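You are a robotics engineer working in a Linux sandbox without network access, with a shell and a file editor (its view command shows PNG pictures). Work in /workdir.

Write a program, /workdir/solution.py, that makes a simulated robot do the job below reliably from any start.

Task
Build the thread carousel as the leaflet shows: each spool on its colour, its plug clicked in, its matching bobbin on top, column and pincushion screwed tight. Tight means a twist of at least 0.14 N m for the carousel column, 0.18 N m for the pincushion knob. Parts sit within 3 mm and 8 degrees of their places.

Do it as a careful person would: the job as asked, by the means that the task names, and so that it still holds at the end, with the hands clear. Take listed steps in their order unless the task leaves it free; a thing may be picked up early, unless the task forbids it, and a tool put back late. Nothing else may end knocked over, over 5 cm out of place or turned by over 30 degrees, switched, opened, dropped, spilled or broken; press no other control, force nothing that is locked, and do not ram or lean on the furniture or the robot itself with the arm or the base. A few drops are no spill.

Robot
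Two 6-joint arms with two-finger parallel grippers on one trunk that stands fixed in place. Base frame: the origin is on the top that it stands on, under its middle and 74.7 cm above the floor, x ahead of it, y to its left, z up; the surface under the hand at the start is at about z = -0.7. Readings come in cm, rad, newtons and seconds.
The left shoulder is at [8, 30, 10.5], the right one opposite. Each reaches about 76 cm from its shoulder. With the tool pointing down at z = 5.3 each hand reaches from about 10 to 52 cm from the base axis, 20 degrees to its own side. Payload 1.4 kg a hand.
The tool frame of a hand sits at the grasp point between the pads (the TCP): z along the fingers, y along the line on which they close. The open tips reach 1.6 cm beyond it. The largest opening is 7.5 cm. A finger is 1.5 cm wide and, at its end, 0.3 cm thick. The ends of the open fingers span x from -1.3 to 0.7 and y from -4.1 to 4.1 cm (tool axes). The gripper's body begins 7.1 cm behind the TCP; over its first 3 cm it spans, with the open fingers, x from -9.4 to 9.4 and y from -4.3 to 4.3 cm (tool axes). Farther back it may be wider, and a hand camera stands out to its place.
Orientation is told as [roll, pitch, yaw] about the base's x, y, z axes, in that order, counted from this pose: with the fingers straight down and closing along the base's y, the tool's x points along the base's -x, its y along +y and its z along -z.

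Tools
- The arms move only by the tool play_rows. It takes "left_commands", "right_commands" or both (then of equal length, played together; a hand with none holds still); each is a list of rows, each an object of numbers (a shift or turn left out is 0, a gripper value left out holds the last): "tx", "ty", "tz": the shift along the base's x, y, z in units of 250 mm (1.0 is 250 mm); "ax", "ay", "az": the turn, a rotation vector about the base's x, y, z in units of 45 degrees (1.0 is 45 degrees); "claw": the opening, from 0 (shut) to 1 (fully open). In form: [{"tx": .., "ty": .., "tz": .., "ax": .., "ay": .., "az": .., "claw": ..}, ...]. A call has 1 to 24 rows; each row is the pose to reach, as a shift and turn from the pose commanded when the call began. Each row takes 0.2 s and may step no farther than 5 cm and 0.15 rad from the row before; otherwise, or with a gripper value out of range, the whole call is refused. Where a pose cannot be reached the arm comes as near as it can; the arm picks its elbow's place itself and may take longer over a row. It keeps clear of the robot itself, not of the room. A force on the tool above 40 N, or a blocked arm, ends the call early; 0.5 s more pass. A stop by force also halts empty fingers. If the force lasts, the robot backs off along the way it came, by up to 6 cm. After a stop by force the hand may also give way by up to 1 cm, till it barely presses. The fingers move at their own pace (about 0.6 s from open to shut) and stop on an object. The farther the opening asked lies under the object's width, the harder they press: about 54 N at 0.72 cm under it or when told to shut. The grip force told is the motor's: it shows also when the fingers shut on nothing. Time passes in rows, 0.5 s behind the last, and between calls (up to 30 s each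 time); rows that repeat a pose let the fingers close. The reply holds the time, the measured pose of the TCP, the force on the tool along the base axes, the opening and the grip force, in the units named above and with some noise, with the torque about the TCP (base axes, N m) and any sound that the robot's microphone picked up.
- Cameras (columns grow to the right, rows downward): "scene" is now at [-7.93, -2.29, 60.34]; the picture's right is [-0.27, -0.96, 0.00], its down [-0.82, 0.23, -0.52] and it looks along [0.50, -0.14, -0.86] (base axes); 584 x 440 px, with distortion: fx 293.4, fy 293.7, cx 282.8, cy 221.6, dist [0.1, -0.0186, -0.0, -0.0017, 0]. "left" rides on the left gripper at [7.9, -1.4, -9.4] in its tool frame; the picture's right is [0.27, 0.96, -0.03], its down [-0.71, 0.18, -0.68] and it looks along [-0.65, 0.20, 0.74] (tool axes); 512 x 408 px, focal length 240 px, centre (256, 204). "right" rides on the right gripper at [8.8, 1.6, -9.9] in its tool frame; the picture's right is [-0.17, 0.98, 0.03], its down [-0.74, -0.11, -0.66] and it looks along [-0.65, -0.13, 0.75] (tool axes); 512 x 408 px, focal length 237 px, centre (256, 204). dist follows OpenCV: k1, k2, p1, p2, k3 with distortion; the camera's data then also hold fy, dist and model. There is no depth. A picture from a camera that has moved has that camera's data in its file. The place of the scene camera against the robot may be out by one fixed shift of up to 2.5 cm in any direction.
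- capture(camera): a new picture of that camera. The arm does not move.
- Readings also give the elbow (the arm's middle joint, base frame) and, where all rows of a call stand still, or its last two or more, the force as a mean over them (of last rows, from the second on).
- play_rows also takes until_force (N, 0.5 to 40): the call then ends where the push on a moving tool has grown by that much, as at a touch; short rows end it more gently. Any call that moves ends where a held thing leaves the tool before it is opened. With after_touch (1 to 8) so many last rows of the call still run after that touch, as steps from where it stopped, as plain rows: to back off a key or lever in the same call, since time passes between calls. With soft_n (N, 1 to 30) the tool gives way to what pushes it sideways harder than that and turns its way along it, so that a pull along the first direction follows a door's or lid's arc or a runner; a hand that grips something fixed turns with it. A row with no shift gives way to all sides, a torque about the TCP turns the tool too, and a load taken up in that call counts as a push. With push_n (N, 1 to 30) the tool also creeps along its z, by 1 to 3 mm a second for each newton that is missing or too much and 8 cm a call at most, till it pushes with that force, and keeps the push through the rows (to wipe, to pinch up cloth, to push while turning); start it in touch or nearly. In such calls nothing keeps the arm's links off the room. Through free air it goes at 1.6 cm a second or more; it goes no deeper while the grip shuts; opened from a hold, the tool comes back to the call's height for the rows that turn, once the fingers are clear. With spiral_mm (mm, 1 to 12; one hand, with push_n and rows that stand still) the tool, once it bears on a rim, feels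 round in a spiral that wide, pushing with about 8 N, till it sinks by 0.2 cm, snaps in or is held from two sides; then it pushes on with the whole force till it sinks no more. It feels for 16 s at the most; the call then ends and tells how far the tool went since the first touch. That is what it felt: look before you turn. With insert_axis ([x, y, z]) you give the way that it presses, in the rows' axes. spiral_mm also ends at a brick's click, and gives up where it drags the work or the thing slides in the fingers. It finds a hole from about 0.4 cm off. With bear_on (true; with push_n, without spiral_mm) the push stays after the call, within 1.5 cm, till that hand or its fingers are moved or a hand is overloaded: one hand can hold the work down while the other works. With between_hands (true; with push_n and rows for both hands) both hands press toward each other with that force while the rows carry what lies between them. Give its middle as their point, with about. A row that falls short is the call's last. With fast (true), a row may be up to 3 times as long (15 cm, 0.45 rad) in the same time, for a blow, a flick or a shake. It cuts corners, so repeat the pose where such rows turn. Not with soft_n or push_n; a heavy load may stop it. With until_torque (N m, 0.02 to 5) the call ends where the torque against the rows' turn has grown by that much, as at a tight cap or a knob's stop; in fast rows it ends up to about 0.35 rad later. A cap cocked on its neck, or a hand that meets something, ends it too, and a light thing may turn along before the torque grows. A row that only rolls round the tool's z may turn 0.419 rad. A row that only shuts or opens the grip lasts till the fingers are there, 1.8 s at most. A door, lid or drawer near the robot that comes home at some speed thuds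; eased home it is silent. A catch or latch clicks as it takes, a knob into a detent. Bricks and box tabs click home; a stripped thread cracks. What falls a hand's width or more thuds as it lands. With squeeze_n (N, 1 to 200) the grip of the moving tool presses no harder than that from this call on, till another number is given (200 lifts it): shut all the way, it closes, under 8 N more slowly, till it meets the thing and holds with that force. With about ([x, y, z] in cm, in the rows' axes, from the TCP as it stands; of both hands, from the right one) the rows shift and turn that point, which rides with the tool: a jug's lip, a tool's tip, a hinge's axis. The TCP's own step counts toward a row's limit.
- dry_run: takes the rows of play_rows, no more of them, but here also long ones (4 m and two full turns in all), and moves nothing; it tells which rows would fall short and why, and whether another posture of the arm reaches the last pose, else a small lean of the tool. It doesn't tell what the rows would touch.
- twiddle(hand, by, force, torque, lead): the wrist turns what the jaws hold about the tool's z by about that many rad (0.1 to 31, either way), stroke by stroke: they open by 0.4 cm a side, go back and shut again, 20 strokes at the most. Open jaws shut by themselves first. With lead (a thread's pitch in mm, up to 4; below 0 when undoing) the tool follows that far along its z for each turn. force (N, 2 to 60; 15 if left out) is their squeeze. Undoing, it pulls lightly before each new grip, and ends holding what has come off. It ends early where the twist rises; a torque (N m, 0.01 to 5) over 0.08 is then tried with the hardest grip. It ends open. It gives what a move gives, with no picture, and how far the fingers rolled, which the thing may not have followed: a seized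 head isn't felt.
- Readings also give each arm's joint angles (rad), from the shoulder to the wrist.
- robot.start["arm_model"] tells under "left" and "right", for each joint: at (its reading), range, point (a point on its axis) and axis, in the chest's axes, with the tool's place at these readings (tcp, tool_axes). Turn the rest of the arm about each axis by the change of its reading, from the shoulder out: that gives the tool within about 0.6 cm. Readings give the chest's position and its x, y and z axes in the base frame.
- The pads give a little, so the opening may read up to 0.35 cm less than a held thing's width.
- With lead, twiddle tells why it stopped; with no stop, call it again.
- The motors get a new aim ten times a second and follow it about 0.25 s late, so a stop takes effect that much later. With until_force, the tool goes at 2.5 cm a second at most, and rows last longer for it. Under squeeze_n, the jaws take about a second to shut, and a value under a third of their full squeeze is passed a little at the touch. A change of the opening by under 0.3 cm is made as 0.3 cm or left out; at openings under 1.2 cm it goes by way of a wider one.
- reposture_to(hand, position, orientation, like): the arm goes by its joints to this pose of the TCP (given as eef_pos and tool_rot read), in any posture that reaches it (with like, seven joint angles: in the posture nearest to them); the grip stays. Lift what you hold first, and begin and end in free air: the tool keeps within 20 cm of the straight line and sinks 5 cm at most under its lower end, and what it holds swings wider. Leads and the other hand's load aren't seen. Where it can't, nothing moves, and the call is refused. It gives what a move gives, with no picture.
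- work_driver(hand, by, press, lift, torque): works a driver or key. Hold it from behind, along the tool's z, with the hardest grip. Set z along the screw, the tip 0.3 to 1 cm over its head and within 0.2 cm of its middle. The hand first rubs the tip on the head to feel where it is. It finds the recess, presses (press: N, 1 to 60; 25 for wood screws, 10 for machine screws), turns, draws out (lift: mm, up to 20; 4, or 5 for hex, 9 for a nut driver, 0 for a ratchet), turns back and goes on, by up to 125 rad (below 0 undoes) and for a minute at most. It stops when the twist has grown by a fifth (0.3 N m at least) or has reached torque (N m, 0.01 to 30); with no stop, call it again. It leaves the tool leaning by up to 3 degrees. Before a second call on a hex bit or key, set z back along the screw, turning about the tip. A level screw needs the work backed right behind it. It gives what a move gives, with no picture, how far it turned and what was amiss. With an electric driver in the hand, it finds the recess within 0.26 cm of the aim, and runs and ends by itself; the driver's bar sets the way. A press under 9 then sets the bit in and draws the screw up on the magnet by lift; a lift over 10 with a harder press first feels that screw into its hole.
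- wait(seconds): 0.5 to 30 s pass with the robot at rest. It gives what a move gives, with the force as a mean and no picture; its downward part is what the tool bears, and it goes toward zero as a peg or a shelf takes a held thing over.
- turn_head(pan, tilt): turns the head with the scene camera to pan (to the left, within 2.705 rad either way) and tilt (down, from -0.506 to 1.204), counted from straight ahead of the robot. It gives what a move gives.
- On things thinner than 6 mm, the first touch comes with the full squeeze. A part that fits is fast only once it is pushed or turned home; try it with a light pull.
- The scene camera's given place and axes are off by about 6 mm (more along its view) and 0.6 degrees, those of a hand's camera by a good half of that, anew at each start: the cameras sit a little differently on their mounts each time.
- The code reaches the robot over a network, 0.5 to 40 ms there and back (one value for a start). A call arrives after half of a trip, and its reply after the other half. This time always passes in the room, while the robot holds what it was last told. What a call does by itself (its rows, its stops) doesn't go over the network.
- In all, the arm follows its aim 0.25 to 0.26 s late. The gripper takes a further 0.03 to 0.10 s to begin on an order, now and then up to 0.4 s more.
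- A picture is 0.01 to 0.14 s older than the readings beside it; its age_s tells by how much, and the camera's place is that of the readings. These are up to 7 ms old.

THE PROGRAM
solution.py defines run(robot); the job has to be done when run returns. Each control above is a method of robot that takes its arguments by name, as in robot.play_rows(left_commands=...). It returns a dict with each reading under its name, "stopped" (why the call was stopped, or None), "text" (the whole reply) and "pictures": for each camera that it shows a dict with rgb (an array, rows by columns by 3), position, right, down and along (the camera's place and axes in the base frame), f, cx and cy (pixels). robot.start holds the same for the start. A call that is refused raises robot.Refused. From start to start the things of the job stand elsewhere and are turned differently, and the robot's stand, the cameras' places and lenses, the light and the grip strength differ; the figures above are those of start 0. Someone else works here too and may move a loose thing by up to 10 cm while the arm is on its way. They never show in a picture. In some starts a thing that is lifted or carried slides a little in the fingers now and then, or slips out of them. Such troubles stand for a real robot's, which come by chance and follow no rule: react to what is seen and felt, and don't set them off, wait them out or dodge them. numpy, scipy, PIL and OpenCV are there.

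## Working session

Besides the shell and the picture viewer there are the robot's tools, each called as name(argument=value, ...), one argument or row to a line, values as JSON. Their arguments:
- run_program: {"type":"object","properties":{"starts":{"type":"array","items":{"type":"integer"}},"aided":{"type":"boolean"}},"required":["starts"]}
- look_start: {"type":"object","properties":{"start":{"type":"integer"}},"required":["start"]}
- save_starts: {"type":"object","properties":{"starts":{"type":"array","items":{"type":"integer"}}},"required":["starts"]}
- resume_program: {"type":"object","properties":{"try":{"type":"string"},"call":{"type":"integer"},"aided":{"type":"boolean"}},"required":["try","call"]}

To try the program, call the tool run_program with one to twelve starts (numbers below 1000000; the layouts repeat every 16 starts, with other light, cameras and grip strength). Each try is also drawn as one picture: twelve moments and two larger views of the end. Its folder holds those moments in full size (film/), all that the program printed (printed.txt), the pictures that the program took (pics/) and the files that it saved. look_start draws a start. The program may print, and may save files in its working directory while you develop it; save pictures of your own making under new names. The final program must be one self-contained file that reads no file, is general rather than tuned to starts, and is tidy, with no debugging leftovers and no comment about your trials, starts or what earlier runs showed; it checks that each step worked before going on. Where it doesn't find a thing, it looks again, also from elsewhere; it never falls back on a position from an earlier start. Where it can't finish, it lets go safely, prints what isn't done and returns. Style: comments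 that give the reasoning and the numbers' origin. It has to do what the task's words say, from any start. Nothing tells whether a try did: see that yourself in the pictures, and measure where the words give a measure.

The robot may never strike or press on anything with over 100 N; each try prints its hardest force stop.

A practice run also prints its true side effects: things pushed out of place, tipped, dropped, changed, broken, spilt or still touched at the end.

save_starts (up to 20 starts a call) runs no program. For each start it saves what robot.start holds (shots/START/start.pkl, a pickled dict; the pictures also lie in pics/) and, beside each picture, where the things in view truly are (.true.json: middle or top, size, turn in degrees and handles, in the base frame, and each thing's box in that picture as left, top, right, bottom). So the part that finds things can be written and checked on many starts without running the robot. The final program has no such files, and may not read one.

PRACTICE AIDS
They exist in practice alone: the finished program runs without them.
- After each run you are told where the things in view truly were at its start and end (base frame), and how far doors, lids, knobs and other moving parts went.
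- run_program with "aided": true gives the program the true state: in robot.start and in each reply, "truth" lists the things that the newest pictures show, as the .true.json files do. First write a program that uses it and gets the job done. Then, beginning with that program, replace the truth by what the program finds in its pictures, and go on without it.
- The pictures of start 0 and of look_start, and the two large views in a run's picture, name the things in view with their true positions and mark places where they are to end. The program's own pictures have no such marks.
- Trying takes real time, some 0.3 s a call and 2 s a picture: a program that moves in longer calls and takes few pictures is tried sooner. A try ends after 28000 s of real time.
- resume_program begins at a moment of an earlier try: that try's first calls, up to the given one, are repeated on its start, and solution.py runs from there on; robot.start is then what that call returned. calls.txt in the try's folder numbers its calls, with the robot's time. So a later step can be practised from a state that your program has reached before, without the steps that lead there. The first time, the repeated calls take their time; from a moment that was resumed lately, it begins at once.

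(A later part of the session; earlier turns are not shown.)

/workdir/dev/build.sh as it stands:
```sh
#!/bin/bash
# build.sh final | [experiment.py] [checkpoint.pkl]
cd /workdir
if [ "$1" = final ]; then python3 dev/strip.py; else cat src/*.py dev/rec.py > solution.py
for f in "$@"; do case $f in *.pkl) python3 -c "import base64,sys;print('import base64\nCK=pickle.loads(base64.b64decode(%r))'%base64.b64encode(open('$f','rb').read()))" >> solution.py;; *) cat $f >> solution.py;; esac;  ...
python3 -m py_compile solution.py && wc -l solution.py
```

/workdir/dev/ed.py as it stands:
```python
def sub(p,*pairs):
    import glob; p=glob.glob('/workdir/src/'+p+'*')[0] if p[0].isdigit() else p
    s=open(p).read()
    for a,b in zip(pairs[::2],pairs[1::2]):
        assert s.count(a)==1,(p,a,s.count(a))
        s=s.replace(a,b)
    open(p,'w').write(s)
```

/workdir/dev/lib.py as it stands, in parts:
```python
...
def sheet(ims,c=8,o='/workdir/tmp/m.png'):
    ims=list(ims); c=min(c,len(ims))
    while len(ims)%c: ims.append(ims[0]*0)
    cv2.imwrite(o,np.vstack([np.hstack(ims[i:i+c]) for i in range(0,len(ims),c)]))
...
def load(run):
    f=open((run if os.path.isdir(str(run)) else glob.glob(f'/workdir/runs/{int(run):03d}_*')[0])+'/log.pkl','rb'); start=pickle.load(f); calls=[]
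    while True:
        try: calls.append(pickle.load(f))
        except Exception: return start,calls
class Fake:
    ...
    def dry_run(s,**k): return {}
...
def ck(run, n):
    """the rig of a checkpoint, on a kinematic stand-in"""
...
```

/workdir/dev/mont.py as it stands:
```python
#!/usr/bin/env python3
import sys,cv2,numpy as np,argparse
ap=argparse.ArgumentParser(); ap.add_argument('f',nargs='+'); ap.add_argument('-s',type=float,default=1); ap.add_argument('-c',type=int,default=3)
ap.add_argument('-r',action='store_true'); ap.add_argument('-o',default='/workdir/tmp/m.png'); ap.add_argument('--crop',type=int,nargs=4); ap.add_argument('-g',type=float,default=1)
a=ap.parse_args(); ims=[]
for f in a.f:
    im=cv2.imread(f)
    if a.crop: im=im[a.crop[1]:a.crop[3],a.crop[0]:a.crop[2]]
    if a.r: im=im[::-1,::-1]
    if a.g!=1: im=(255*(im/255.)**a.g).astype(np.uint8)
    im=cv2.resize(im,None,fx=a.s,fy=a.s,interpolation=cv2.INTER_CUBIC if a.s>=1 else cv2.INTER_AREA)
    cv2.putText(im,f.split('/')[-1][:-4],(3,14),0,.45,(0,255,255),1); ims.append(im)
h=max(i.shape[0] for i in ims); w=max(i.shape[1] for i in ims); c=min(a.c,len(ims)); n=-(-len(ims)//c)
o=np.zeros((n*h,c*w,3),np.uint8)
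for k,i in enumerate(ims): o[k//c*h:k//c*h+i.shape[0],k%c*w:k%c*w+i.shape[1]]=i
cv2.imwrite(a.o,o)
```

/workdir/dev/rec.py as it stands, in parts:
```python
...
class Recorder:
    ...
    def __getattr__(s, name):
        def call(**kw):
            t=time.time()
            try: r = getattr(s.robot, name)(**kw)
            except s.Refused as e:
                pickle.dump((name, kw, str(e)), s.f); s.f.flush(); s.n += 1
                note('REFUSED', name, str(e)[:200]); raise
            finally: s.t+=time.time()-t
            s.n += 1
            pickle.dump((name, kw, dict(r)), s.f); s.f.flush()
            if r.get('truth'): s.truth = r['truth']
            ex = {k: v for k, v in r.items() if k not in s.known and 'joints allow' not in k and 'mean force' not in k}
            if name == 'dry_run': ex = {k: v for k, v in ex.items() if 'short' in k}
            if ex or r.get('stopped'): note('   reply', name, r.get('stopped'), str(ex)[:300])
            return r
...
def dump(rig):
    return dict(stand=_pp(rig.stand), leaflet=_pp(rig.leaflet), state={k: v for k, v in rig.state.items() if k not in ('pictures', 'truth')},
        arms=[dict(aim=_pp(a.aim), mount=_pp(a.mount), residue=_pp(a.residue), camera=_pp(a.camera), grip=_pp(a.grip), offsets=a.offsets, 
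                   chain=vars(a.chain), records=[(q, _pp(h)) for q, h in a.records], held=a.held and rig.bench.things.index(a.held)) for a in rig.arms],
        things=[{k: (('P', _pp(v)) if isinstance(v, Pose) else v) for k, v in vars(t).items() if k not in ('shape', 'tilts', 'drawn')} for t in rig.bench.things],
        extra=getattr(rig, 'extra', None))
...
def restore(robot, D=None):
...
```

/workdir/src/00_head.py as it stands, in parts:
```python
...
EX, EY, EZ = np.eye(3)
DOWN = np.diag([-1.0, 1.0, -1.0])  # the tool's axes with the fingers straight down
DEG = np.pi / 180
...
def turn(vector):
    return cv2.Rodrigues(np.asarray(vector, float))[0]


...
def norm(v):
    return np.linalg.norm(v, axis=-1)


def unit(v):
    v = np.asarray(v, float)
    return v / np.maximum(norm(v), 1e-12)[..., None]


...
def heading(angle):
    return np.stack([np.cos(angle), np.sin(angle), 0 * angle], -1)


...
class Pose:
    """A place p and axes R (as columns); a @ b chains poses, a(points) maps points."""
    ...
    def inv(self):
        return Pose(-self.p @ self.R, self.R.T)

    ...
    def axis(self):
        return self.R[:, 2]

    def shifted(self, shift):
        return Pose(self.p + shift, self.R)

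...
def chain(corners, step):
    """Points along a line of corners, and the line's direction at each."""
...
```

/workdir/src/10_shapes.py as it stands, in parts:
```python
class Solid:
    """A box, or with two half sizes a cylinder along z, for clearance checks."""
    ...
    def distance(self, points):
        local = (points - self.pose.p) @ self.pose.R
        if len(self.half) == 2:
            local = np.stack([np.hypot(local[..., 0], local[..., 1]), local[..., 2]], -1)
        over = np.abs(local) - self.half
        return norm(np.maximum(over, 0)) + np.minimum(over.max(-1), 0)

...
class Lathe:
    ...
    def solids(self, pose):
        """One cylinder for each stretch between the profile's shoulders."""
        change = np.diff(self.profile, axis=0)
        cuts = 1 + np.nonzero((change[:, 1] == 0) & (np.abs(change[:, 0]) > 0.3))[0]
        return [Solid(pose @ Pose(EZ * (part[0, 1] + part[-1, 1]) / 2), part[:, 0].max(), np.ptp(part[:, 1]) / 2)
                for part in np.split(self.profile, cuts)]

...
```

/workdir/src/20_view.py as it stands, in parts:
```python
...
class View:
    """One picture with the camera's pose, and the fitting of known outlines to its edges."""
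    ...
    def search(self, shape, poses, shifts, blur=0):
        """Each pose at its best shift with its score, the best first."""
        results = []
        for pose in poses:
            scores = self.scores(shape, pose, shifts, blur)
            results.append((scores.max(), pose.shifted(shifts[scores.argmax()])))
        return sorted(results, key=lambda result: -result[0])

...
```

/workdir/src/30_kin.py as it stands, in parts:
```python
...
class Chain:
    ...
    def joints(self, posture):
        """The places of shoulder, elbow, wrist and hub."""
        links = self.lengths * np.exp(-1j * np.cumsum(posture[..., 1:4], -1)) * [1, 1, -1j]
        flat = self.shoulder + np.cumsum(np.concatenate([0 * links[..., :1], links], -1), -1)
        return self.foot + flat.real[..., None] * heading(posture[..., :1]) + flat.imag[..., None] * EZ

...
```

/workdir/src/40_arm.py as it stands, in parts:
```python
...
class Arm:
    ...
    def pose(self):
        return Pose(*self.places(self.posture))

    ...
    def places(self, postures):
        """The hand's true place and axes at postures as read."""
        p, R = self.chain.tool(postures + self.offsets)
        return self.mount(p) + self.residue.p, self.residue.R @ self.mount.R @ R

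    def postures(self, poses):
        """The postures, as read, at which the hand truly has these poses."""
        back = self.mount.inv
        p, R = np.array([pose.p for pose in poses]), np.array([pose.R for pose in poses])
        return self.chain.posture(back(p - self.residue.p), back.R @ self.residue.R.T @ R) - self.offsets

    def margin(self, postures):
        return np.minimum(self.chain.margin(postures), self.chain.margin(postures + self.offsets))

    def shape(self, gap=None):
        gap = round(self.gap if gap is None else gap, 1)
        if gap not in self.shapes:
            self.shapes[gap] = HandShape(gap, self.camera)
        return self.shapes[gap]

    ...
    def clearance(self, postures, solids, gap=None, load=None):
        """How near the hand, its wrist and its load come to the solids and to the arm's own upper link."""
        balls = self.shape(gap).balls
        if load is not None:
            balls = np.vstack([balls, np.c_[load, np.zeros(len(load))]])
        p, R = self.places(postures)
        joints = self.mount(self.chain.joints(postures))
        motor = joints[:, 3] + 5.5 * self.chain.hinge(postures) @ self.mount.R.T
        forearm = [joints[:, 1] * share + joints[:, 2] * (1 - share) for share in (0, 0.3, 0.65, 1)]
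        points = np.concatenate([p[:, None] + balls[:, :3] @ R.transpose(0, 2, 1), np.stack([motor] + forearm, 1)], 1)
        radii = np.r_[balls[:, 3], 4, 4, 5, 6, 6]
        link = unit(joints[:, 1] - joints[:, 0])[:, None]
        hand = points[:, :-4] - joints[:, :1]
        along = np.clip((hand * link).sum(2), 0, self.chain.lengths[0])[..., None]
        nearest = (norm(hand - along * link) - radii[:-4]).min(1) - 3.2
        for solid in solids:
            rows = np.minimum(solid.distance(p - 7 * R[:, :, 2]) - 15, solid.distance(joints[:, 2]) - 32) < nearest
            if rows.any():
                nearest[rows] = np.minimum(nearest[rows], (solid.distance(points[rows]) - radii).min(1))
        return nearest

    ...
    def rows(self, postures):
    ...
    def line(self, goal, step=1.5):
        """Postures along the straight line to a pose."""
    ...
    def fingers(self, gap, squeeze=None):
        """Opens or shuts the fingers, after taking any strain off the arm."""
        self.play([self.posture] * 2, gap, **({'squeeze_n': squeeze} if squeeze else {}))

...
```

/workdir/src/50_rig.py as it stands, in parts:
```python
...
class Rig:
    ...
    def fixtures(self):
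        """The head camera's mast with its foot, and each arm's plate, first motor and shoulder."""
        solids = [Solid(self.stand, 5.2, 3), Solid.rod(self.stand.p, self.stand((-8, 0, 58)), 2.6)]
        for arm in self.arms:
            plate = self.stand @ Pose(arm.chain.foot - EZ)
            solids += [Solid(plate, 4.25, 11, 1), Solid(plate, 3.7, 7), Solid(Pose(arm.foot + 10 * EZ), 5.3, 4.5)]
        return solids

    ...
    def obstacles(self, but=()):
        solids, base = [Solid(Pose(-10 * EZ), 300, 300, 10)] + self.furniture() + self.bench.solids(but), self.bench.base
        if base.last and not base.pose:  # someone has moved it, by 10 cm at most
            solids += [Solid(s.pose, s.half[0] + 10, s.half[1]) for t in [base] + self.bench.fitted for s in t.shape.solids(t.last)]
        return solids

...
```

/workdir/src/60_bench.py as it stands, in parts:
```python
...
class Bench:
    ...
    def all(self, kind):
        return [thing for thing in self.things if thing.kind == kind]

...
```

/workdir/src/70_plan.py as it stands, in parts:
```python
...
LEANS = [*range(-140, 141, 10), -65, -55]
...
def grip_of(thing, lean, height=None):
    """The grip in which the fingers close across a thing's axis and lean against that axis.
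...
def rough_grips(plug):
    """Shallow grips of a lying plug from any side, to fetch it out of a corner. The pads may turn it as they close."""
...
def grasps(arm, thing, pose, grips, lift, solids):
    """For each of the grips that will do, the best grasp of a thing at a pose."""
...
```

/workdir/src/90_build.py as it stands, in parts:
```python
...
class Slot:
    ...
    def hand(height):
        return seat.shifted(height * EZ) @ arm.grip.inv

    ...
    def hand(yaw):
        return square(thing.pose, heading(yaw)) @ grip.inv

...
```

```bash
cd /workdir && sed -i "s/elif k=='reply': show=/elif k=='reply': show=not b.endswith(\"None {'stops so far': 1}\") and /; s/        if show: print(n,/        shown+=show\n        if show and shown<40: print(n,/; s/slot=''; al=0/slot=''; al=0; shown=0/" dev/s && sed -i "s/and 'mean force' not in k}/and 'mean force' not in k and 'so far' not in k}/" dev/rec.py && cat > tmp/e.py <<'E'
def experiment(robot):
    rig = restore(robot); arm = rig.arms[1]; rng = np.random.default_rng(1); out = []
    arm.offsets = arm.offsets * 0; arm.residue = Pose(); arm.mount = rig.stand
    own = rig.fixtures()[5:]
    arm.fingers(3.2)
    while len(out) < 2500:
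        b = rng.uniform(-1.2, 1.2)
        p = arm.foot + rng.uniform(6, 17) * heading(np.array(b)); p[2] = rng.uniform(1.5, 14)
        R = turn(rng.uniform(-.7, .7, 3) * [1, 1, 0]) @ turn(rng.uniform(0, 6.283) * EZ) @ DOWN
        Q = arm.postures([Pose(p + d * heading(np.array(b)), R) for d in [16] + list(np.linspace(7, 0, 21))])
        if arm.margin(Q).min() < 0.06 or np.abs(np.diff(Q[1:], axis=0)).max() > .15: continue
        c = arm.clearance(Q[[1, -1]], own, 3.2)
        if c[0] < 2 or c[1] > -1: continue
        Q = np.vstack([np.linspace(arm.aimed, Q[0], 4)[1:3], Q])
        try: t = robot.robot.dry_run(right_commands=arm.rows(Q))['text']
        except robot.Refused as e: t = 'REF ' + str(e)
        out.append((Q, t))
    pickle.dump(out, open('out.pkl', 'wb'))
E
dev/build.sh tmp/e.py runs/031_start77/ck0476.pkl
```

```text
2254 solution.py
```

resume_program(
  try="031_start77",
  call=457,
  aided=true,
)

```text
start 77: the program ran to its end; ended at 826 s after 2501 calls; force stops 0; side effects: none; picture: runs/034_start77/film.png
truly, at the start (base frame, cm): carousel base middle [39.1, -9.4, 1.5], turned -10.0 degrees; red silk spool middle [25.7, -0.7, 1.5], turned 77.0 degrees; red silk bobbin middle [37.7, 30.3, -0.1], turned 77.0 degrees; yellow silk spool middle [37.0, 8.7, 1.5], turned -128.0 degrees; yellow silk bobbin middle [19.7, 5.2, -0.1], turned -125.0 degrees; green silk spool middle [42.1, 24.0, 1.5], turned -129.0 degrees; green silk bobbin middle [42.7, 36.9, -0.1], turned -140.0 degrees; blue silk spool middle [19.8, 19.5, 1.5], turned 86.0 degrees; blue silk bobbin middle [30.1, 19.3, -0.1], turned 74.0 degrees; quilting thimble middle [14.5, 1.8, 0.4], turned 67.0 degrees; bobbin plug middle [46.0, -27.1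, 0.1], turned -53.0 degrees; bobbin plug middle [44.8, -31.6, 0.1], turned -42.0 degrees; bobbin plug middle [14.3, -6.6, 0.1], turned -73.0 degrees; bobbin plug middle [13.0, -28.9, 0.1], turned -137.0 degrees; carousel column middle [13.6, -13.5, 0.8], turned -7.0 degrees; pincushion knob middle [17.6, -22.2, 1.7], turned -2.0 degrees
truly, at the end (base frame, cm): carousel base middle [39.1, -9.4, 1.5], turned -10.0 degrees; red silk spool middle [44.0, -12.1, 3.5], turned 38.0 degrees; red silk bobbin middle [37.7, 30.3, -0.1], turned 77.0 degrees; yellow silk spool middle [43.1, -5.5, 3.5], turned 158.0 degrees; yellow silk bobbin middle [19.7, 5.2, -0.1], turned -125.0 degrees; green silk spool middle [36.7, -4.3, 3.5], turned -173.0 degrees; green silk bobbin middle [42.7, 36.9, -0.1], turned -140.0 degrees; blue silk spool middle [33.5, -10.1, 3.5], turned 121.0 degrees; blue silk bobbin middle [30.1, 19.3, -0.1], turned 74.0 degrees; quilting thimble middle [14.5, 1.8, 0.4], turned 67.0 degrees; brass dish middle [29.2, -50.4, 0.0], turned 49.0 degrees; bobbin plug middle [44.0, -12.1, 6.3], turned -95.0 degrees; bobbin plug middle [43.1, -5.5, 6.2], turned 83.0 degrees; bobbin plug middle [36.6, -4.3, 6.2], turned 72.0 degrees; bobbin plug middle [13.0, -28.9, 0.1], turned -137.0 degrees; carousel column middle [39.1, -9.4, 6.4], turned -59.0 degrees
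real 347 in calls 1 cpu 22 calls 1
```

```bash
cd /workdir && cat > tmp/body.py <<'E'
exec(open('dev/lib.py').read())
import re
rig,slots=ck('031_start77',476); arm=rig.arms[1]
arm.offsets = arm.offsets * 0; arm.residue = Pose(); arm.mount = rig.stand
out=pickle.load(open('runs/034_start77/out.pkl','rb'))
B=[];cnt=collections.Counter(); FREE=[]
for Q,t in out:
    m=re.search(r'short: row ([\d, ]+) \(',t)
    if not m: cnt['free' if 'every' in t else t[:40]]+=1; FREE+=[Q[-1]]*('every' in t); continue
    rows=[int(x) for x in m.group(1).split(',')]
    if rows[0]<5 or 'body' not in t: cnt['early']+=1; continue
    B.append((Q[rows[0]-1]+Q[rows[0]-2])/2)
B=np.array(B); FREE=np.array(FREE); print(len(B),cnt)
E
cat > tmp/a.py <<'E'
exec(open('tmp/body.py').read())
F=rig.fixtures(); Q=B; cl=arm.clearance(Q,F[5:],3.2); print(np.percentile(cl,[0,1,5,25,50,75,95,99,100]))
balls=arm.shape(3.2).balls; p,R=arm.places(Q); pts=p[:,None]+balls[:,:3]@R.transpose(0,2,1)
J=arm.mount(arm.chain.joints(Q)); link=unit(J[:,1]-J[:,0])[:,None]; h=pts-J[:,:1]; al=np.clip((h*link).sum(2),0,26.4)
D=np.stack([F[5].distance(pts),F[6].distance(pts),F[7].distance(pts),norm(h-al[...,None]*link)-3.2],-1)-balls[:,3,None]
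G=collections.defaultdict(list)
for k in range(len(Q)):
    i,j=np.unravel_index(D[k].argmin(),D[k].shape); b=balls[i]
    part='cam' if b[3]==2.4 else 'ball' if b[3] else 'tip' if b[2]>-2.5 else 'rail' if b[2]<=-7 and abs(b[1])<5.01 else 'finger'
    G[part,['plate','motor','shoulder','link'][j]].append(cl[k])
for k,v in sorted(G.items()): print(k,len(v),np.percentile(v,[0,10,50,90,100]))
print(arm.chain.foot,arm.chain.shoulder,arm.chain.lengths,arm.camera.p)
# silhouette of what must be free: hand points in the frame that turns with the bearing
o=heading(Q[:,0])@arm.mount.R.T; rel=pts-arm.foot; X=(rel*o[:,None]).sum(2); Y=(rel*np.cross(EZ,o)[:,None]).sum(2); Z=rel[...,2]
ims=[]
for lo in (0,2,4,6,8,10,12,14):
    im=np.full((300,300,3),255,np.uint8)
    for g in range(-10,11): cv2.line(im,(150+15*g,0),(150+15*g,300),(220,220,220) if g%5 else (150,150,150)); cv2.line(im,(0,150+15*g),(300,150+15*g),(220,220,220) if g%5 else (150,150,150))
    m=(Z>lo)&(Z<=lo+2)&(balls[:,3]==0)
    for x,y in zip(X[m],Y[m]):
        if abs(y)<10 and -5<x<15: im[int(225-15*x),int(150-15*y)]=(0,0,0)
    m=(Z>lo)&(Z<=lo+2)&(balls[:,3]==2.4)
    for x,y in zip(X[m],Y[m]): cv2.circle(im,(int(150-15*y),int(225-15*x)),2,(0,0,255),-1)
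    cv2.putText(im,str(lo),(5,290),0,.5,(255,0,0)); ims.append(im)
sheet(ims,4)
E
python3 tmp/a.py
```

```text
2175 Counter({'free': 192, 'early': 133})
[-2.61 -2.   -1.57 -0.95 -0.41  0.19  1.55  2.71  4.52]
('ball', 'shoulder') 48 [-1.77 -1.04 -0.44  1.54  3.21]
('cam', 'link') 282 [-1.93 -1.53 -0.98  0.1   2.  ]
('cam', 'plate') 7 [1.04 1.35 2.43 2.99 3.39]
('cam', 'shoulder') 698 [-2.61 -1.41 -0.26  0.61  3.41]
('finger', 'link') 1 [3.15 3.15 3.15 3.15 3.15]
('finger', 'plate') 6 [0.93 1.06 1.47 2.21 2.32]
('finger', 'shoulder') 679 [-1.98 -1.15 -0.43  1.07  3.73]
('rail', 'plate') 3 [-0.71 -0.3   1.35  2.27  2.5 ]
('rail', 'shoulder') 407 [-2.21 -1.39 -0.42  0.8   4.52]
('tip', 'plate') 43 [-0.85  0.04  1.45  2.69  3.26]
('tip', 'shoulder') 1 [0.24 0.24 0.24 0.24 0.24]
[  5.98 -30.     0.  ] (2.0000995458328883+10.51j) [26.4  25.23  7.39] [ 8.09  0.98 -8.82]
```

View /workdir/tmp/m.png

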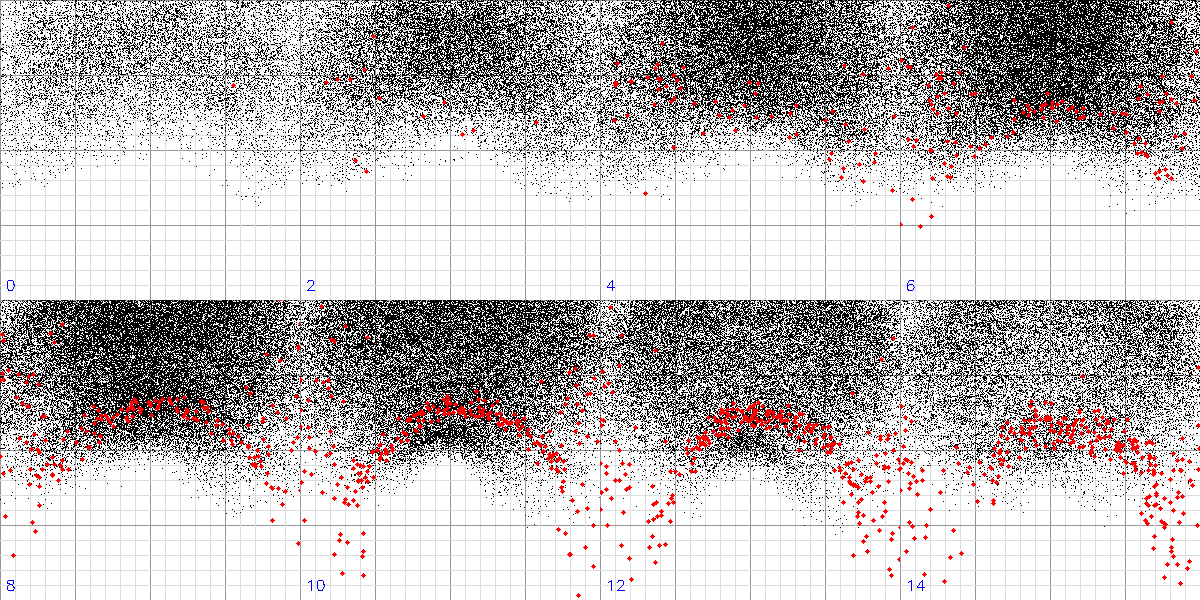

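```bash
cd /workdir && cat > tmp/a.py <<'E'
exec(open('tmp/body.py').read())
arm.mount=Pose(); Q=B
balls=arm.shape(3.2).balls; p,R=arm.places(Q); pts=p[:,None]+balls[:,:3]@R.transpose(0,2,1)-arm.chain.foot
J=arm.chain.joints(Q)-arm.chain.foot; link=unit(J[:,1]-J[:,0])[:,None]; acr=heading(Q[:,0]+np.pi/2)[:,None]
ci=np.nonzero(balls[:,3]==2.4)[0][0]
def seg(P,a,d,lo,hi): h=P-a; return norm(h-np.clip((h*d).sum(2),lo,hi)[...,None]*d)
def box(P,c,h): o=np.abs(P-c)-h; return norm(np.maximum(o,0))+np.minimum(o.max(-1),0)
near=np.argsort(norm(pts[...,:2])+np.maximum(pts[...,2]-16,0),1)[:,:110]; near[:,-1]=ci
P0=np.take_along_axis(pts,near[...,None],1); r0=balls[near,3]
def parts(x):
    P=P0.copy(); r=r0.copy(); m=near==ci; P[m]+=(R@x[9:12])[np.nonzero(m)[0]]; r[m]=x[12]
    return np.stack([box(P,[0,0,0],x[0:3]),box(P,[0,0,0],x[3:6]),seg(P,J[:,:1],acr,-x[6],x[6])-x[7],seg(P,J[:,:1],link,0,26)-x[8]],-1)-r[...,None]
x0=np.array([4.25,11,2,3.7,3.7,7,1.5,3.3,2.5,0,0,0,2.4])
s=least_squares(lambda x:parts(x).min((1,2)),x0,loss='soft_l1',f_scale=.2,max_nfev=25); print(s.x); D=parts(s.x); cl=D.min((1,2)); print(np.percentile(cl,[0,1,5,25,50,75,95,99,100]))
G=collections.defaultdict(list)
for k in range(len(Q)):
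    i,j=np.unravel_index(D[k].argmin(),D[k].shape); b=balls[near[k,i]]
    part='cam' if b[3]==2.4 else 'ball' if b[3] else 'tip' if b[2]>-2.5 else 'rail' if b[2]<=-7 and abs(b[1])<5.01 else 'finger'
    G[part,['plate','motor','shoulder','link'][j]].append(cl[k])
for k,v in sorted(G.items()): print(k,len(v),np.percentile(v,[0,10,50,90,100]))
for k in np.argsort(-cl)[:14]:
    i,j=np.unravel_index(D[k].argmin(),D[k].shape); print(round(cl[k],1),j,balls[near[k,i]].round(1),P0[k,i].round(1),Q[k].round(1),((J[k,0]+arm.chain.foot-p[k])@R[k]).round(1))
E
time python3 tmp/a.py
```

```text
2175 Counter({'free': 192, 'early': 133})
[ 3.74 10.56  4.48  3.11  3.75 12.48  0.    3.6   2.59 -0.59  0.67 -1.01  2.78]
[-1.59 -1.23 -0.84 -0.33 -0.01  0.33  0.81  1.15  2.64]
('ball', 'motor') 1 [0.68 0.68 0.68 0.68 0.68]
('ball', 'shoulder') 16 [0.39 0.48 0.62 0.74 0.79]
('cam', 'link') 372 [-0.79 -0.5  -0.01  0.76  1.16]
('cam', 'motor') 92 [-1.55 -0.59 -0.16  0.42  1.01]
('cam', 'plate') 41 [-1.52 -1.01 -0.5   0.09  0.78]
('cam', 'shoulder') 428 [-0.68 -0.31  0.03  0.54  1.13]
('finger', 'link') 1 [0.42 0.42 0.42 0.42 0.42]
('finger', 'motor') 8 [-0.64 -0.44  0.08  0.47  0.8 ]
('finger', 'plate') 95 [-1.19 -0.49  0.09  1.15  2.64]
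('finger', 'shoulder') 547 [-1.28 -0.69 -0.01  0.63  1.69]
('rail', 'motor') 8 [-1.08 -0.78 -0.06  0.25  0.35]
('rail', 'plate') 46 [-1.4  -1.07 -0.24  0.86  1.87]
('rail', 'shoulder') 366 [-1.57 -0.98 -0.09  0.45  1.16]
('tip', 'plate') 153 [-1.59 -0.56  0.06  0.78  1.55]
('tip', 'shoulder') 1 [1.17 1.17 1.17 1.17 1.17]
2.6 0 [ 1.   5.9 -6.5  0. ] [ 1.6 13.2  4.7] [ 1.6 -1.5  2.2 -0.5 -0.6 -0.4] [ 12.1  10.4 -10.8]
1.9 0 [-9.4  0.  -7.   0. ] [ 4.7 11.1  6. ] [ 1.3 -1.8  2.3 -0.1 -0.6 -1.3] [-7.9 10.9 -8.4]
1.9 0 [-9.4  2.9 -7.   0. ] [ 3.8 10.1  6.3] [ 1.1 -2.   2.4 -0.4 -0.4 -1.6] [ -6.6  11.6 -10.3]
1.8 0 [-4.8 -3.  -3.   0. ] [  2.6 -11.3   6.1] [-1.9 -2.1  2.4 -0.3  0.6  1.2] [ -4.7 -11.4  -9.9]
1.8 0 [-6.2  3.8 -4.5  0. ] [5.  7.6 5.8] [ 1.  -2.1  2.4 -0.3 -0.2 -1.3] [-3.5 10.7 -8.7]
1.7 0 [-6.2  3.8 -4.5  0. ] [4.7 9.7 5.9] [ 1.4 -2.   2.4 -0.3 -0.5 -1.2] [-4.  12.4 -9. ]
1.7 2 [-2.  -5.2 -6.1  0. ] [ 4.4 -5.2 11.8] [-1.3 -1.6  2.2  0.   0.4  0.9] [-3.8 -9.7 -4.1]
1.7 0 [-4.8  3.  -3.   0. ] [4.4 7.6 6. ] [ 1.3 -1.6  2.2 -0.  -0.3 -0.8] [-0.9 10.2 -4. ]
1.6 0 [-7.6 -4.5 -6.   0. ] [ 4.7 -5.8  5.8] [-0.7 -1.8  2.4 -0.2  0.3  1.3] [ -4.  -10.4  -8.3]
1.5 0 [-3.3  1.7 -1.4  0. ] [4.1 9.2 6. ] [ 1.8 -1.6  2.2  0.  -0.4 -0.9] [-2.7 11.  -3.9]
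1.5 0 [-9.4 -2.9 -7.   0. ] [ 4.5 -8.1  5.8] [-1.1 -1.9  2.4 -0.2  0.5  1.3] [ -6.2 -10.6  -9. ]
1.5 0 [-6.8  4.1 -5.2  0. ] [ 1.2 11.4  5.7] [ 1.7 -2.3  2.5 -0.5 -0.4 -1.6] [ -6.5  11.5 -13. ]
1.3 0 [-3.5  3.6 -3.7  0. ] [ 2.  10.9  5.7] [ 1.7 -2.5  2.5 -0.4 -0.2 -1.4] [ -3.6   9.5 -12.2]
1.3 2 [-7.6  4.5 -6.   0. ] [ 6.5  2.  10.6] [ 0.3 -1.5  2.2  0.1 -0.3 -1.7] [-8.8  7.9 -2.8]
real	0m18.607s
user	0m18.496s
sys	0m1.435s
```

```bash
cd /workdir && cat > tmp/a.py <<'E'
exec(open('tmp/body.py').read())
off=ck('031_start77',476)[0].arms[1].offsets; print(off/DEG)
st=load('runs/031_start77')[0]; cam0=Pose(st['right_eef_pos'],rpy(st['right_tool_rot'])).inv@View(st['pictures']['right']).pose; print('told cam',cam0.p,cam0.axis,'found',arm.camera.p)
arm.mount=Pose()
def seg(P,a,d,lo,hi): h=P-a; return norm(h-np.clip((h*d).sum(2),lo,hi)[...,None]*d)
def box(P,c,h): o=np.abs(P-c)-h; return norm(np.maximum(o,0))+np.minimum(o.max(-1),0)
for use in (0,1):
  Q=B+use*off
  balls=arm.shape(3.2).balls; p,R=arm.places(Q); pts=p[:,None]+balls[:,:3]@R.transpose(0,2,1)-arm.chain.foot
  J=arm.chain.joints(Q)-arm.chain.foot; link=unit(J[:,1]-J[:,0])[:,None]; acr=heading(Q[:,0]+np.pi/2)[:,None]; o=heading(Q[:,0])[:,None]
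  ci=np.nonzero(balls[:,3]==2.4)[0][0]
  near=np.argsort(np.minimum(norm(pts[...,:2])+np.maximum(pts[...,2]-16,0)-4,box(pts,[0,0,0],[4,11,5])),1)[:,:90]; near[:,-1]=ci
  P0=np.take_along_axis(pts,near[...,None],1); r0=balls[near,3]
  def parts(x):
    P=P0.copy(); r=r0.copy(); m=near==ci; P[m]+=(R@x[9:12])[np.nonzero(m)[0]]; r[m]=x[12]
    L=np.stack([(P*o).sum(2),(P*acr).sum(2),P[...,2]],-1); h=P-J[:,:1]
    U=np.stack([(h*link).sum(2),(h*acr).sum(2),(h*np.cross(link,acr)).sum(2)],-1)
    return np.stack([box(P,[0,0,0],x[0:3]),box(L,[0,0,8],x[3:6]-x[13])-x[13],box(U,[13,0,0],x[6:9]-x[14])-x[14]],-1)-r[...,None]
  x0=np.array([3.8,10.5,5,5.3,3.7,5.5,16,3.3,3,0,0,0,2.4,1.5,1.5])
  s=least_squares(lambda x:parts(x).min((1,2)),x0,loss='soft_l1',f_scale=.2,max_nfev=25); print(s.x); D=parts(s.x); cl=D.min((1,2)); print(np.percentile(cl,[0,1,5,25,50,75,95,99,100]))
  if use==0:
    G=collections.defaultdict(list)
    for k in range(len(Q)):
        i,j=np.unravel_index(D[k].argmin(),D[k].shape); b=balls[near[k,i]]
        G[(round(b[0]/3)*3,round(abs(b[1])/2)*2,round(b[2]/3)*3,b[3])].append(cl[k])
    for k,v in sorted(G.items()):
        if len(v)>12: print(np.array(k),len(v),np.percentile(v,[0,10,50,90,100]))
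E
time python3 tmp/a.py
```

```text
2175 Counter({'free': 192, 'early': 133})
[ 0.    0.13 -0.4   0.05  0.12  0.77]
told cam [ 7.99  1.32 -9.38] [-0.68 -0.19  0.71] found [ 8.09  0.98 -8.82]
[ 3.42  9.76  5.84  4.43  1.88  5.66 15.21  0.25  4.72 -2.38  0.43 -2.04  3.14 -0.83  0.06]
[-1.58 -1.05 -0.73 -0.21  0.    0.22  0.58  0.83  2.9 ]
[-9.  4. -6.  0.] 41 [-1.04 -0.71 -0.11  0.41  0.52]
[-6.  4. -9.  0.] 36 [-1.14 -0.06  0.26  0.45  0.62]
[-6.  4. -6.  0.] 106 [-0.63 -0.23  0.05  0.36  0.97]
[-6.  4. -3.  0.] 22 [-0.15 -0.08  0.11  0.51  0.7 ]
[ -3.    0.  -15.    3.3] 33 [-1.05 -0.99 -0.68  0.19  1.  ]
[ -3.    0.  -12.    3.3] 20 [-0.21 -0.09  0.18  0.62  0.8 ]
[-3.  2.  0.  0.] 28 [-0.23 -0.13  0.11  0.33  0.47]
[-3.  4. -9.  0.] 64 [-0.59 -0.14  0.21  0.62  1.22]
[-3.  4. -6.  0.] 111 [-0.72 -0.18  0.06  0.36  0.66]
[-3.  6. -6.  0.] 61 [-0.76 -0.22 -0.04  0.36  0.76]
[ 0.  2. -3.  0.] 17 [-0.17 -0.    0.21  0.4   0.63]
[0. 2. 0. 0.] 36 [-0.47 -0.21 -0.02  0.41  0.74]
[0. 2. 3. 0.] 30 [-0.99 -0.34  0.11  0.59  0.84]
[ 0.  4. -9.  0.] 209 [-1.03 -0.37 -0.05  0.35  0.93]
[ 0.  4. -6.  0.] 151 [-0.93 -0.23 -0.06  0.24  1.01]
[ 0.  4. -3.  0.] 35 [-0.45 -0.19  0.02  0.3   0.52]
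[ 0.  6. -6.  0.] 199 [-1.5  -0.46 -0.1   0.26  0.59]
[ 9.   2.  -9.   1.1] 75 [-1.14 -0.9  -0.12  0.23  0.38]
[ 9.   2.  -9.   2.4] 848 [-1.48 -0.65  0.01  0.48  2.9 ]
[ 3.46  9.96  5.97  4.47  1.92  5.76 15.25  0.24  4.9  -2.34  0.27 -2.05  3.12 -0.89  0.08]
[-1.57 -1.1  -0.76 -0.21 -0.    0.22  0.59  0.84  2.9 ]
real	0m50.895s
user	0m54.845s
sys	0m0.182s
```

```bash
cd /workdir && cat > tmp/p.py <<'E'
exec(open('dev/ed.py').read())
sub('50','''        """The head camera's mast with its foot, and each arm's plate, first motor and shoulder."""''','''        """The head camera's mast with its foot, and each arm's plate and first motor."""''',
'''Solid(plate, 3.7, 7), Solid(Pose(arm.foot + 10 * EZ), 5.3, 4.5)]''','''Solid(plate, 3.7, 11)]''')
sub('40','''and its load come to the solids and to the arm's own upper link."""''','''and its load come to the solids and to the arm's own foot and upper link."""''',
'''        nearest = (norm(hand - along * link) - radii[:-4]).min(1) - 3.2
''','''        # The robot keeps the hand out of a box round its foot; the sizes are where dry_run draws the line, plus 0.5 cm.
        foot = Solid(self.mount @ Pose(self.chain.foot), 4.0, 10.5, 6.4).distance(points[:, :-4])
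        nearest = (np.minimum(np.minimum(norm(hand - along * link) - 3.2, norm(hand) - 4.1), foot) - radii[:-4]).min(1)
''')
E
python3 tmp/p.py; cat > tmp/a.py <<'E'
exec(open('tmp/body.py').read())
cl=arm.clearance(B,rig.fixtures()[4:],3.2); print(np.percentile(cl,[0,1,5,25,50,75,90,95,99,100]))
for run,n in (('033_start77',354),('033_start83',0),('031_start77',476)):
    n=n or max(int(f[-8:-4]) for f in glob.glob(f'runs/{run}/ck*') if int(f[-8:-4])<450)
    rig,slots=ck(run,n); a=rig.arms[1]; th=min((t for t in rig.bench.all('plug') if t.pose and not t.seat),key=lambda t:norm(t.pose.p-a.foot))
    print(run,a.mount.inv(th.pose.p)-a.chain.foot,th.pose.axis@a.mount.R)
    for but in ([th],[th]+rig.bench.all('knob')):
      for a in rig.arms:
        for name,G in (('plain',[grip_of(th,l) for l in LEANS if abs(l)>=20]),('rough',rough_grips(th))):
            g=sorted(grasps(a,th,th.pose,G,3,rig.obstacles(but)).values(),key=lambda g:g.cost)
            if g: print(' ',len(but),a.side,name,len(g),[(round(x.cost,1).item(),round(x.grip.axis[1],2).item(),x.grip.gap,round(a.clearance(a.postures([x.hand(th.pose),x.hand(th.pose).shifted(3*EZ)]),[],x.grip.gap).min(),1).item()) for x in g[:4]])
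E
python3 tmp/a.py | sed 's/np.float64//g'
```

```text
2175 Counter({'free': 192, 'early': 133})
[-2.67 -1.94 -1.53 -0.98 -0.55 -0.17  0.22  0.62  1.2   2.68]
033_start77 [7.27 1.03 0.2 ] [-0.09  0.99 -0.1 ]
  1 right rough 11 [(2.3, 0.56, (3.0), 1.1), (2.4, 0.81, (3.7), 0.8), (2.4, 0.7, (3.3), 1.0), (2.4, 0.81, (3.7), 1.4)]
  2 right rough 15 [(2.3, 0.56, (3.0), 1.1), (2.4, 0.81, (3.7), 0.8), (2.4, 0.7, (3.3), 1.0), (2.4, 0.81, (3.7), 1.4)]
033_start83 [ 6.32 10.7   0.68] [-0.05 -0.99 -0.11]
  1 left rough 32 [(3.3, 0.97, (4.2), 21.0), (3.5, -0.83, (3.7), 23.1), (3.7, -0.81, (3.7), 23.7), (3.8, -0.81, (3.7), 23.1)]
  1 right rough 169 [(2.3, -0.89, (3.9), 1.9), (2.3, -0.15, (2.4), 0.6), (2.4, -0.92, (4.0), 2.0), (2.5, -0.89, (3.9), 1.9)]
  2 left rough 32 [(3.4, 0.97, (4.2), 21.0), (3.6, 0.95, (4.1), 20.7), (3.7, 0.58, (3.0), 24.1), (3.7, 0.96, (4.2), 21.2)]
  2 right rough 169 [(2.2, 0.02, (2.4), 0.6), (2.2, -0.92, (4.0), 0.9), (2.3, 0.19, (2.5), 0.6), (2.5, -0.89, (3.9), 1.9)]
031_start77 [7.11 1.13 0.29] [ 0.16 -0.98 -0.11]
  1 right rough 11 [(2.2, -0.5, (2.9), 1.0), (2.4, -0.74, (3.4), 1.3), (2.4, -0.62, (3.1), 0.9), (2.5, -0.74, (3.4), 0.7)]
  2 right rough 12 [(2.2, -0.5, (2.9), 1.0), (2.4, -0.74, (3.4), 1.3), (2.4, -0.62, (3.1), 0.9), (2.5, -0.74, (3.4), 0.7)]
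```

```bash
cd /workdir && dev/s 033_start45 | grep -v -E 'align|UNSETTLED' | cut -c1-140 | head -40; dev/s 033_start75 | grep -E 'SEEK|SETB|REV|follow'| cut -c1-140; dev/s 033_start77 | grep -E 'SEEK|SETB|REV|follow'| cut -c1-140 | head -9
```

```text
== 033_start45
57 SEEK plug 1 .72 [13.25 -29.14 .85] [-.09 .99 -.1] None 
159 lower 0 [.34 .12 2.38] 1.95 [-.2, -1.1, 2.8] @red spool
253 plan plug 4.35 right 1.29 .90 -100.0 .0 [11.6 8.79 .94] 
321 plan plug 4.24 right 1.46 2.77 -55.0 .0 None 
330 at grasp [-.45 -.25 .43] @yellow plug
339 grip plug .70 .70 [.03 .02 .02] [-.25 4.98 -.2] 1.58 
339 SETBACK the plug has turned too far in the fingers 
344 grip plug .33 .47 [.02 .01 .01] [-.22 -5.06 1.04] 1.57 
353 follow plug .55 [.1 -.08 .] 177.75 True 
353 plan plug 4.13 left .52 .41 90.0 .0 [29.6 9.05 .94] 
369 grip plug .37 .45 [.03 .01 .02] [-. 4.46 -.54] 1.62 
384 follow plug .39 [-.1 .03 -.] 1.21 True 
397 sighted yellow spool -.11 [-.03 -.04 .] 
397 SETBACK the yellow spool does not show in its place 
402 SLID plug .47 .60 [.01 -.03 -.04] [-1.02 10.09 .14] 1.62 
407 height yellow spool .0 .0 
418 sighted yellow spool .08 [-. .02 .87] 
418 height yellow spool .08 .86 
421 sighted yellow spool .04 [. -.01 -.02] 
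421 height yellow spool .04 -.02 
421 SETBACK the yellow spool is not on its post 
457 SEEK yellow spool 11 .59 [27.75 -25.21 1.65] [-.22 -.98 .] [43.1 -5.34 4.25] 
460 plan yellow spool inf None 
460 plan plug 23.16 right .97 .59 -70.0 .0 [11.86 -9.21 .94] 
482 SLID plug .44 .58 [-.06 -.01 -.05] [-.21 2.45 .57] 1.62 
490 follow yellow spool .65 [-.12 -.14 -.] 177.31 True 
490 plan yellow spool 4.22 right .75 .44 -90.0 .0 [20.82 -6.08 1.65] 
511 follow yellow spool .66 [-.1 .01 -.] 179.29 True 
511 plan yellow spool 4.16 right .44 .55 90.0 .0 [23.77 -3.04 1.65] 
561 plan plug 6.86 right 2.77 2.04 117.86 .87 [11.77 -3.21 .94] 
580 grip plug .14 .20 [.01 .01 .] [-.02 .5 -1.95] 1.74 
588 follow plug .75 [-.26 .02 -.09] 144.88 True 
588 plan plug 4.30 right .59 .54 90.0 .0 [23.77 -3.04 .94] 
53 SEEK blue spool 1 .87 [63.47 -43.76 2.25] [-. -. 1.] None 
95 SEEK plug 10 .50 [38.91 -16.99 .85] [.9 -.43 -.1] None 
217 REVIEW plug None 
236 follow blue spool .25 [.62 -.77 .] .0 False 
236 SETBACK the blue spool is not where it was 
240 SEEK blue spool 1 .90 [63.47 -43.76 2.25] [-. -. 1.] [63.47 -43.76 2.25] 
264 REVIEW blue spool [.9 -1.78 -.] 
264 SETBACK the blue spool has been moved 
511 follow plug .01 [.05 .11 .] 4.02 True 
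511 SETBACK the plug is not where it was 
540 SEEK plug 9 .49 [27.46 -26.4 .85] [.86 -.5 -.1] [38.91 -16.99 .85] 
543 follow plug .16 [-.71 -1.28 -.] 144.07 True 
543 SETBACK the plug is not where it was 
585 SEEK plug 14 .45 [28.94 -3.87 .85] [.86 -.5 -.1] [27.46 -26.4 .85] 
591 follow plug .16 [-.14 -1.62 .] 82.46 True 
591 SETBACK the plug is not where it was 
601 SEEK plug 2 .45 [19.8 -56.92 .85] [-.43 .89 -.1] [28.94 -3.87 .85] 
57 SEEK plug 1 .70 [13.39 -29.23 .85] [-.1 .99 -.1] None 
92 SETBACK the column slipped out of the fingers 
98 REVIEW plug None 
98 SEEK column 1 .71 [42.02 -29.86 1.53] [-.99 .14 -.02] [39.2 -30.79 1.55] 
282 follow plug .04 [.02 .02 -.] 2.98 True 
282 SETBACK the plug is not where it was 
290 follow plug .28 [-.01 -.09 -.] .13 True 
292 follow plug .21 [-.33 -.3 .] 2.16 True 
292 SETBACK the plug is not where it was 
```

```bash
cd /workdir && W=170 dev/n 033_start45 | sed -n '/^\[316 /,/^\[353 /p' | head -24; ls runs/033_start45/v03[2-5]* | tr '\n' ' '; python3 dev/mont.py runs/033_start45/v033[0-9].jpg runs/033_start45/v034*.jpg runs/033_start45/v0353.jpg runs/033_start45/v0397.jpg -s .6 -c 2
```

```text
runs/033_start45/v0321.jpg runs/033_start45/v0325.jpg runs/033_start45/v0327.jpg runs/033_start45/v0335.jpg runs/033_start45/v0339.jpg runs/033_start45/v0344.jpg runs/033_start45/v0353.jpg runs/033_start45/v0359.jpg 
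```

View /workdir/tmp/m.png

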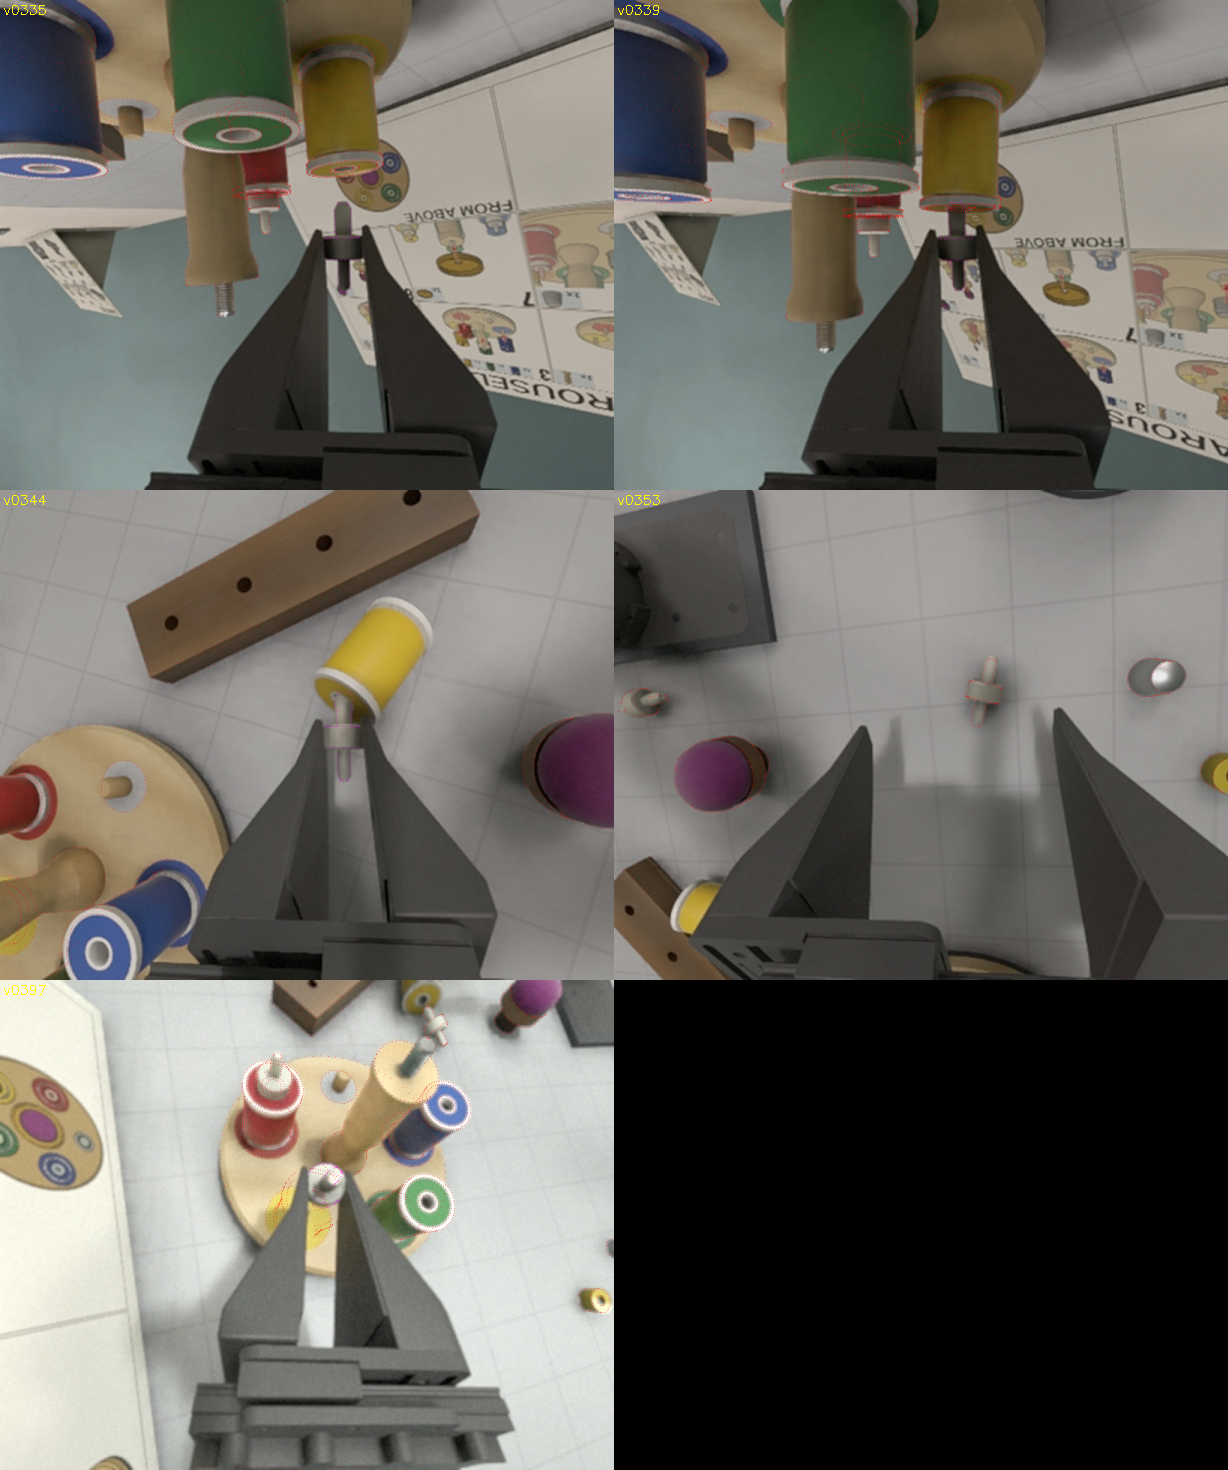

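```bash
cd /workdir && cat > tmp/a.py <<'E'
import re,glob,collections,numpy as np
np.set_printoptions(precision=2,suppress=True)
G=collections.defaultdict(list)
for d in sorted(glob.glob('runs/03[13]_*')):
    key=None
    for l in open(d+'/notes.txt'):
        m=re.search(r'\] plan (?:\w+ )?(\w+) [\d.]+ (left|right) ([\d.]+) ([\d.]+) (-?[\d.]+) (-?[\d.]+) (None)?',l)
        if m: key=(m[1],round(float(m[5])/5)*5 if float(m[6])==0 else 999); rec=[d[9:],m[7] is not None,0,0,0]; G[key].append(rec)
        f=lambda:[float(x) for x in re.findall(r'-?\d+\.\d*',l)]
        if key and 'at grasp' in l: rec[2]=max(map(abs,f()))
        if key and 'UNSETTLED' in l: rec[3]+=1
        if key and '] push' in l: rec[4]=int(l.split()[3])
for k,v in sorted(G.items()):
    if k[0] in('plug','column'): print(k,len(v),'direct',sum(r[1] for r in v),'grasp err',np.percentile([r[2] for r in v],[50,100]),'unsettled',sum(r[3] for r in v),dict(collections.Counter(r[4] for r in v if r[4])))
E
python3 tmp/a.py; W=190 dev/n 033_start45 | grep -E '^\[3(2[5-9]|3[0-9]|40) '
```

```text
('column', -110) 2 direct 0 grasp err [0.07 0.09] unsettled 0 {}
('column', -100) 1 direct 0 grasp err [0.04 0.04] unsettled 0 {}
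('column', -90) 1 direct 0 grasp err [0.12 0.12] unsettled 0 {}
('column', -50) 1 direct 1 grasp err [0.09 0.09] unsettled 0 {}
('column', 50) 1 direct 1 grasp err [0.11 0.11] unsettled 1 {}
('column', 60) 20 direct 20 grasp err [0.08 0.11] unsettled 4 {}
('column', 70) 2 direct 2 grasp err [0.12 0.14] unsettled 0 {}
('column', 90) 1 direct 0 grasp err [0.08 0.08] unsettled 0 {}
('column', 100) 7 direct 0 grasp err [0.08 0.12] unsettled 0 {}
('column', 110) 1 direct 0 grasp err [0.06 0.06] unsettled 0 {}
('plug', -120) 2 direct 0 grasp err [0.07 0.08] unsettled 0 {}
('plug', -110) 11 direct 0 grasp err [0.07 0.12] unsettled 2 {}
('plug', -100) 14 direct 0 grasp err [0.06 0.13] unsettled 0 {}
('plug', -90) 4 direct 0 grasp err [0.06 0.09] unsettled 0 {}
('plug', -70) 1 direct 0 grasp err [0.1 0.1] unsettled 0 {}
('plug', -65) 1 direct 0 grasp err [0.04 0.04] unsettled 0 {}
('plug', -55) 7 direct 7 grasp err [0.38 0.45] unsettled 14 {22: 3, 27: 1, 17: 1, 32: 1}
('plug', 60) 80 direct 80 grasp err [0.08 0.15] unsettled 4 {22: 24, 17: 49, 37: 1, 42: 1, 32: 2}
('plug', 70) 1 direct 0 grasp err [0.06 0.06] unsettled 0 {}
('plug', 80) 4 direct 0 grasp err [0.11 0.19] unsettled 0 {}
('plug', 90) 17 direct 0 grasp err [0.07 0.14] unsettled 0 {}
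('plug', 100) 7 direct 0 grasp err [0.06 0.12] unsettled 0 {}
('plug', 110) 3 direct 0 grasp err [0.04 0.07] unsettled 0 {}
('plug', 120) 2 direct 0 grasp err [0.1 0.1] unsettled 0 {}
('plug', 999) 19 direct 0 grasp err [0.   0.11] unsettled 0 {}
[325 585s] follow plug .778 [-.01 -. -.] .241 True
[327 588s] follow plug .744 [.01 .01 .] .608 True
[330 597s] UNSETTLED [.24 -.04 .61]
[330 597s] at grasp [-.45 -.25 .43]
[331 598s] gap 1.58 56.7
[335 604s] carousel .726 [.09 -.03 -.1] [.07 -.28 -.02] True
[335 604s] grip plug .758 .791 [.05 -.03 .04] [-2.14 1.11 2.98] 1.58
[335 604s] sighted yellow spool .694 [-.01 -.01 .]
[335 604s] align 0 [-.63 .21 1.13] [-.03 -.07 1.] [-.09 -.03 -.08]
[338 613s] UNSETTLED [-.19 -. -.53]
[339 613s] carousel .623 [-.07 .02 -.05] [.23 -.2 .16] True
[339 613s] grip plug .704 .704 [.03 .02 .02] [-.25 4.98 -.2] 1.58
[339 613s] sighted yellow spool .461 [.02 -.02 .]
[339 613s] align 0 [-.33 .04 -.61] [.09 -.04 .99] [-.03 .01 -.03]
[339 613s] SETBACK the plug has turned too far in the fingers
```

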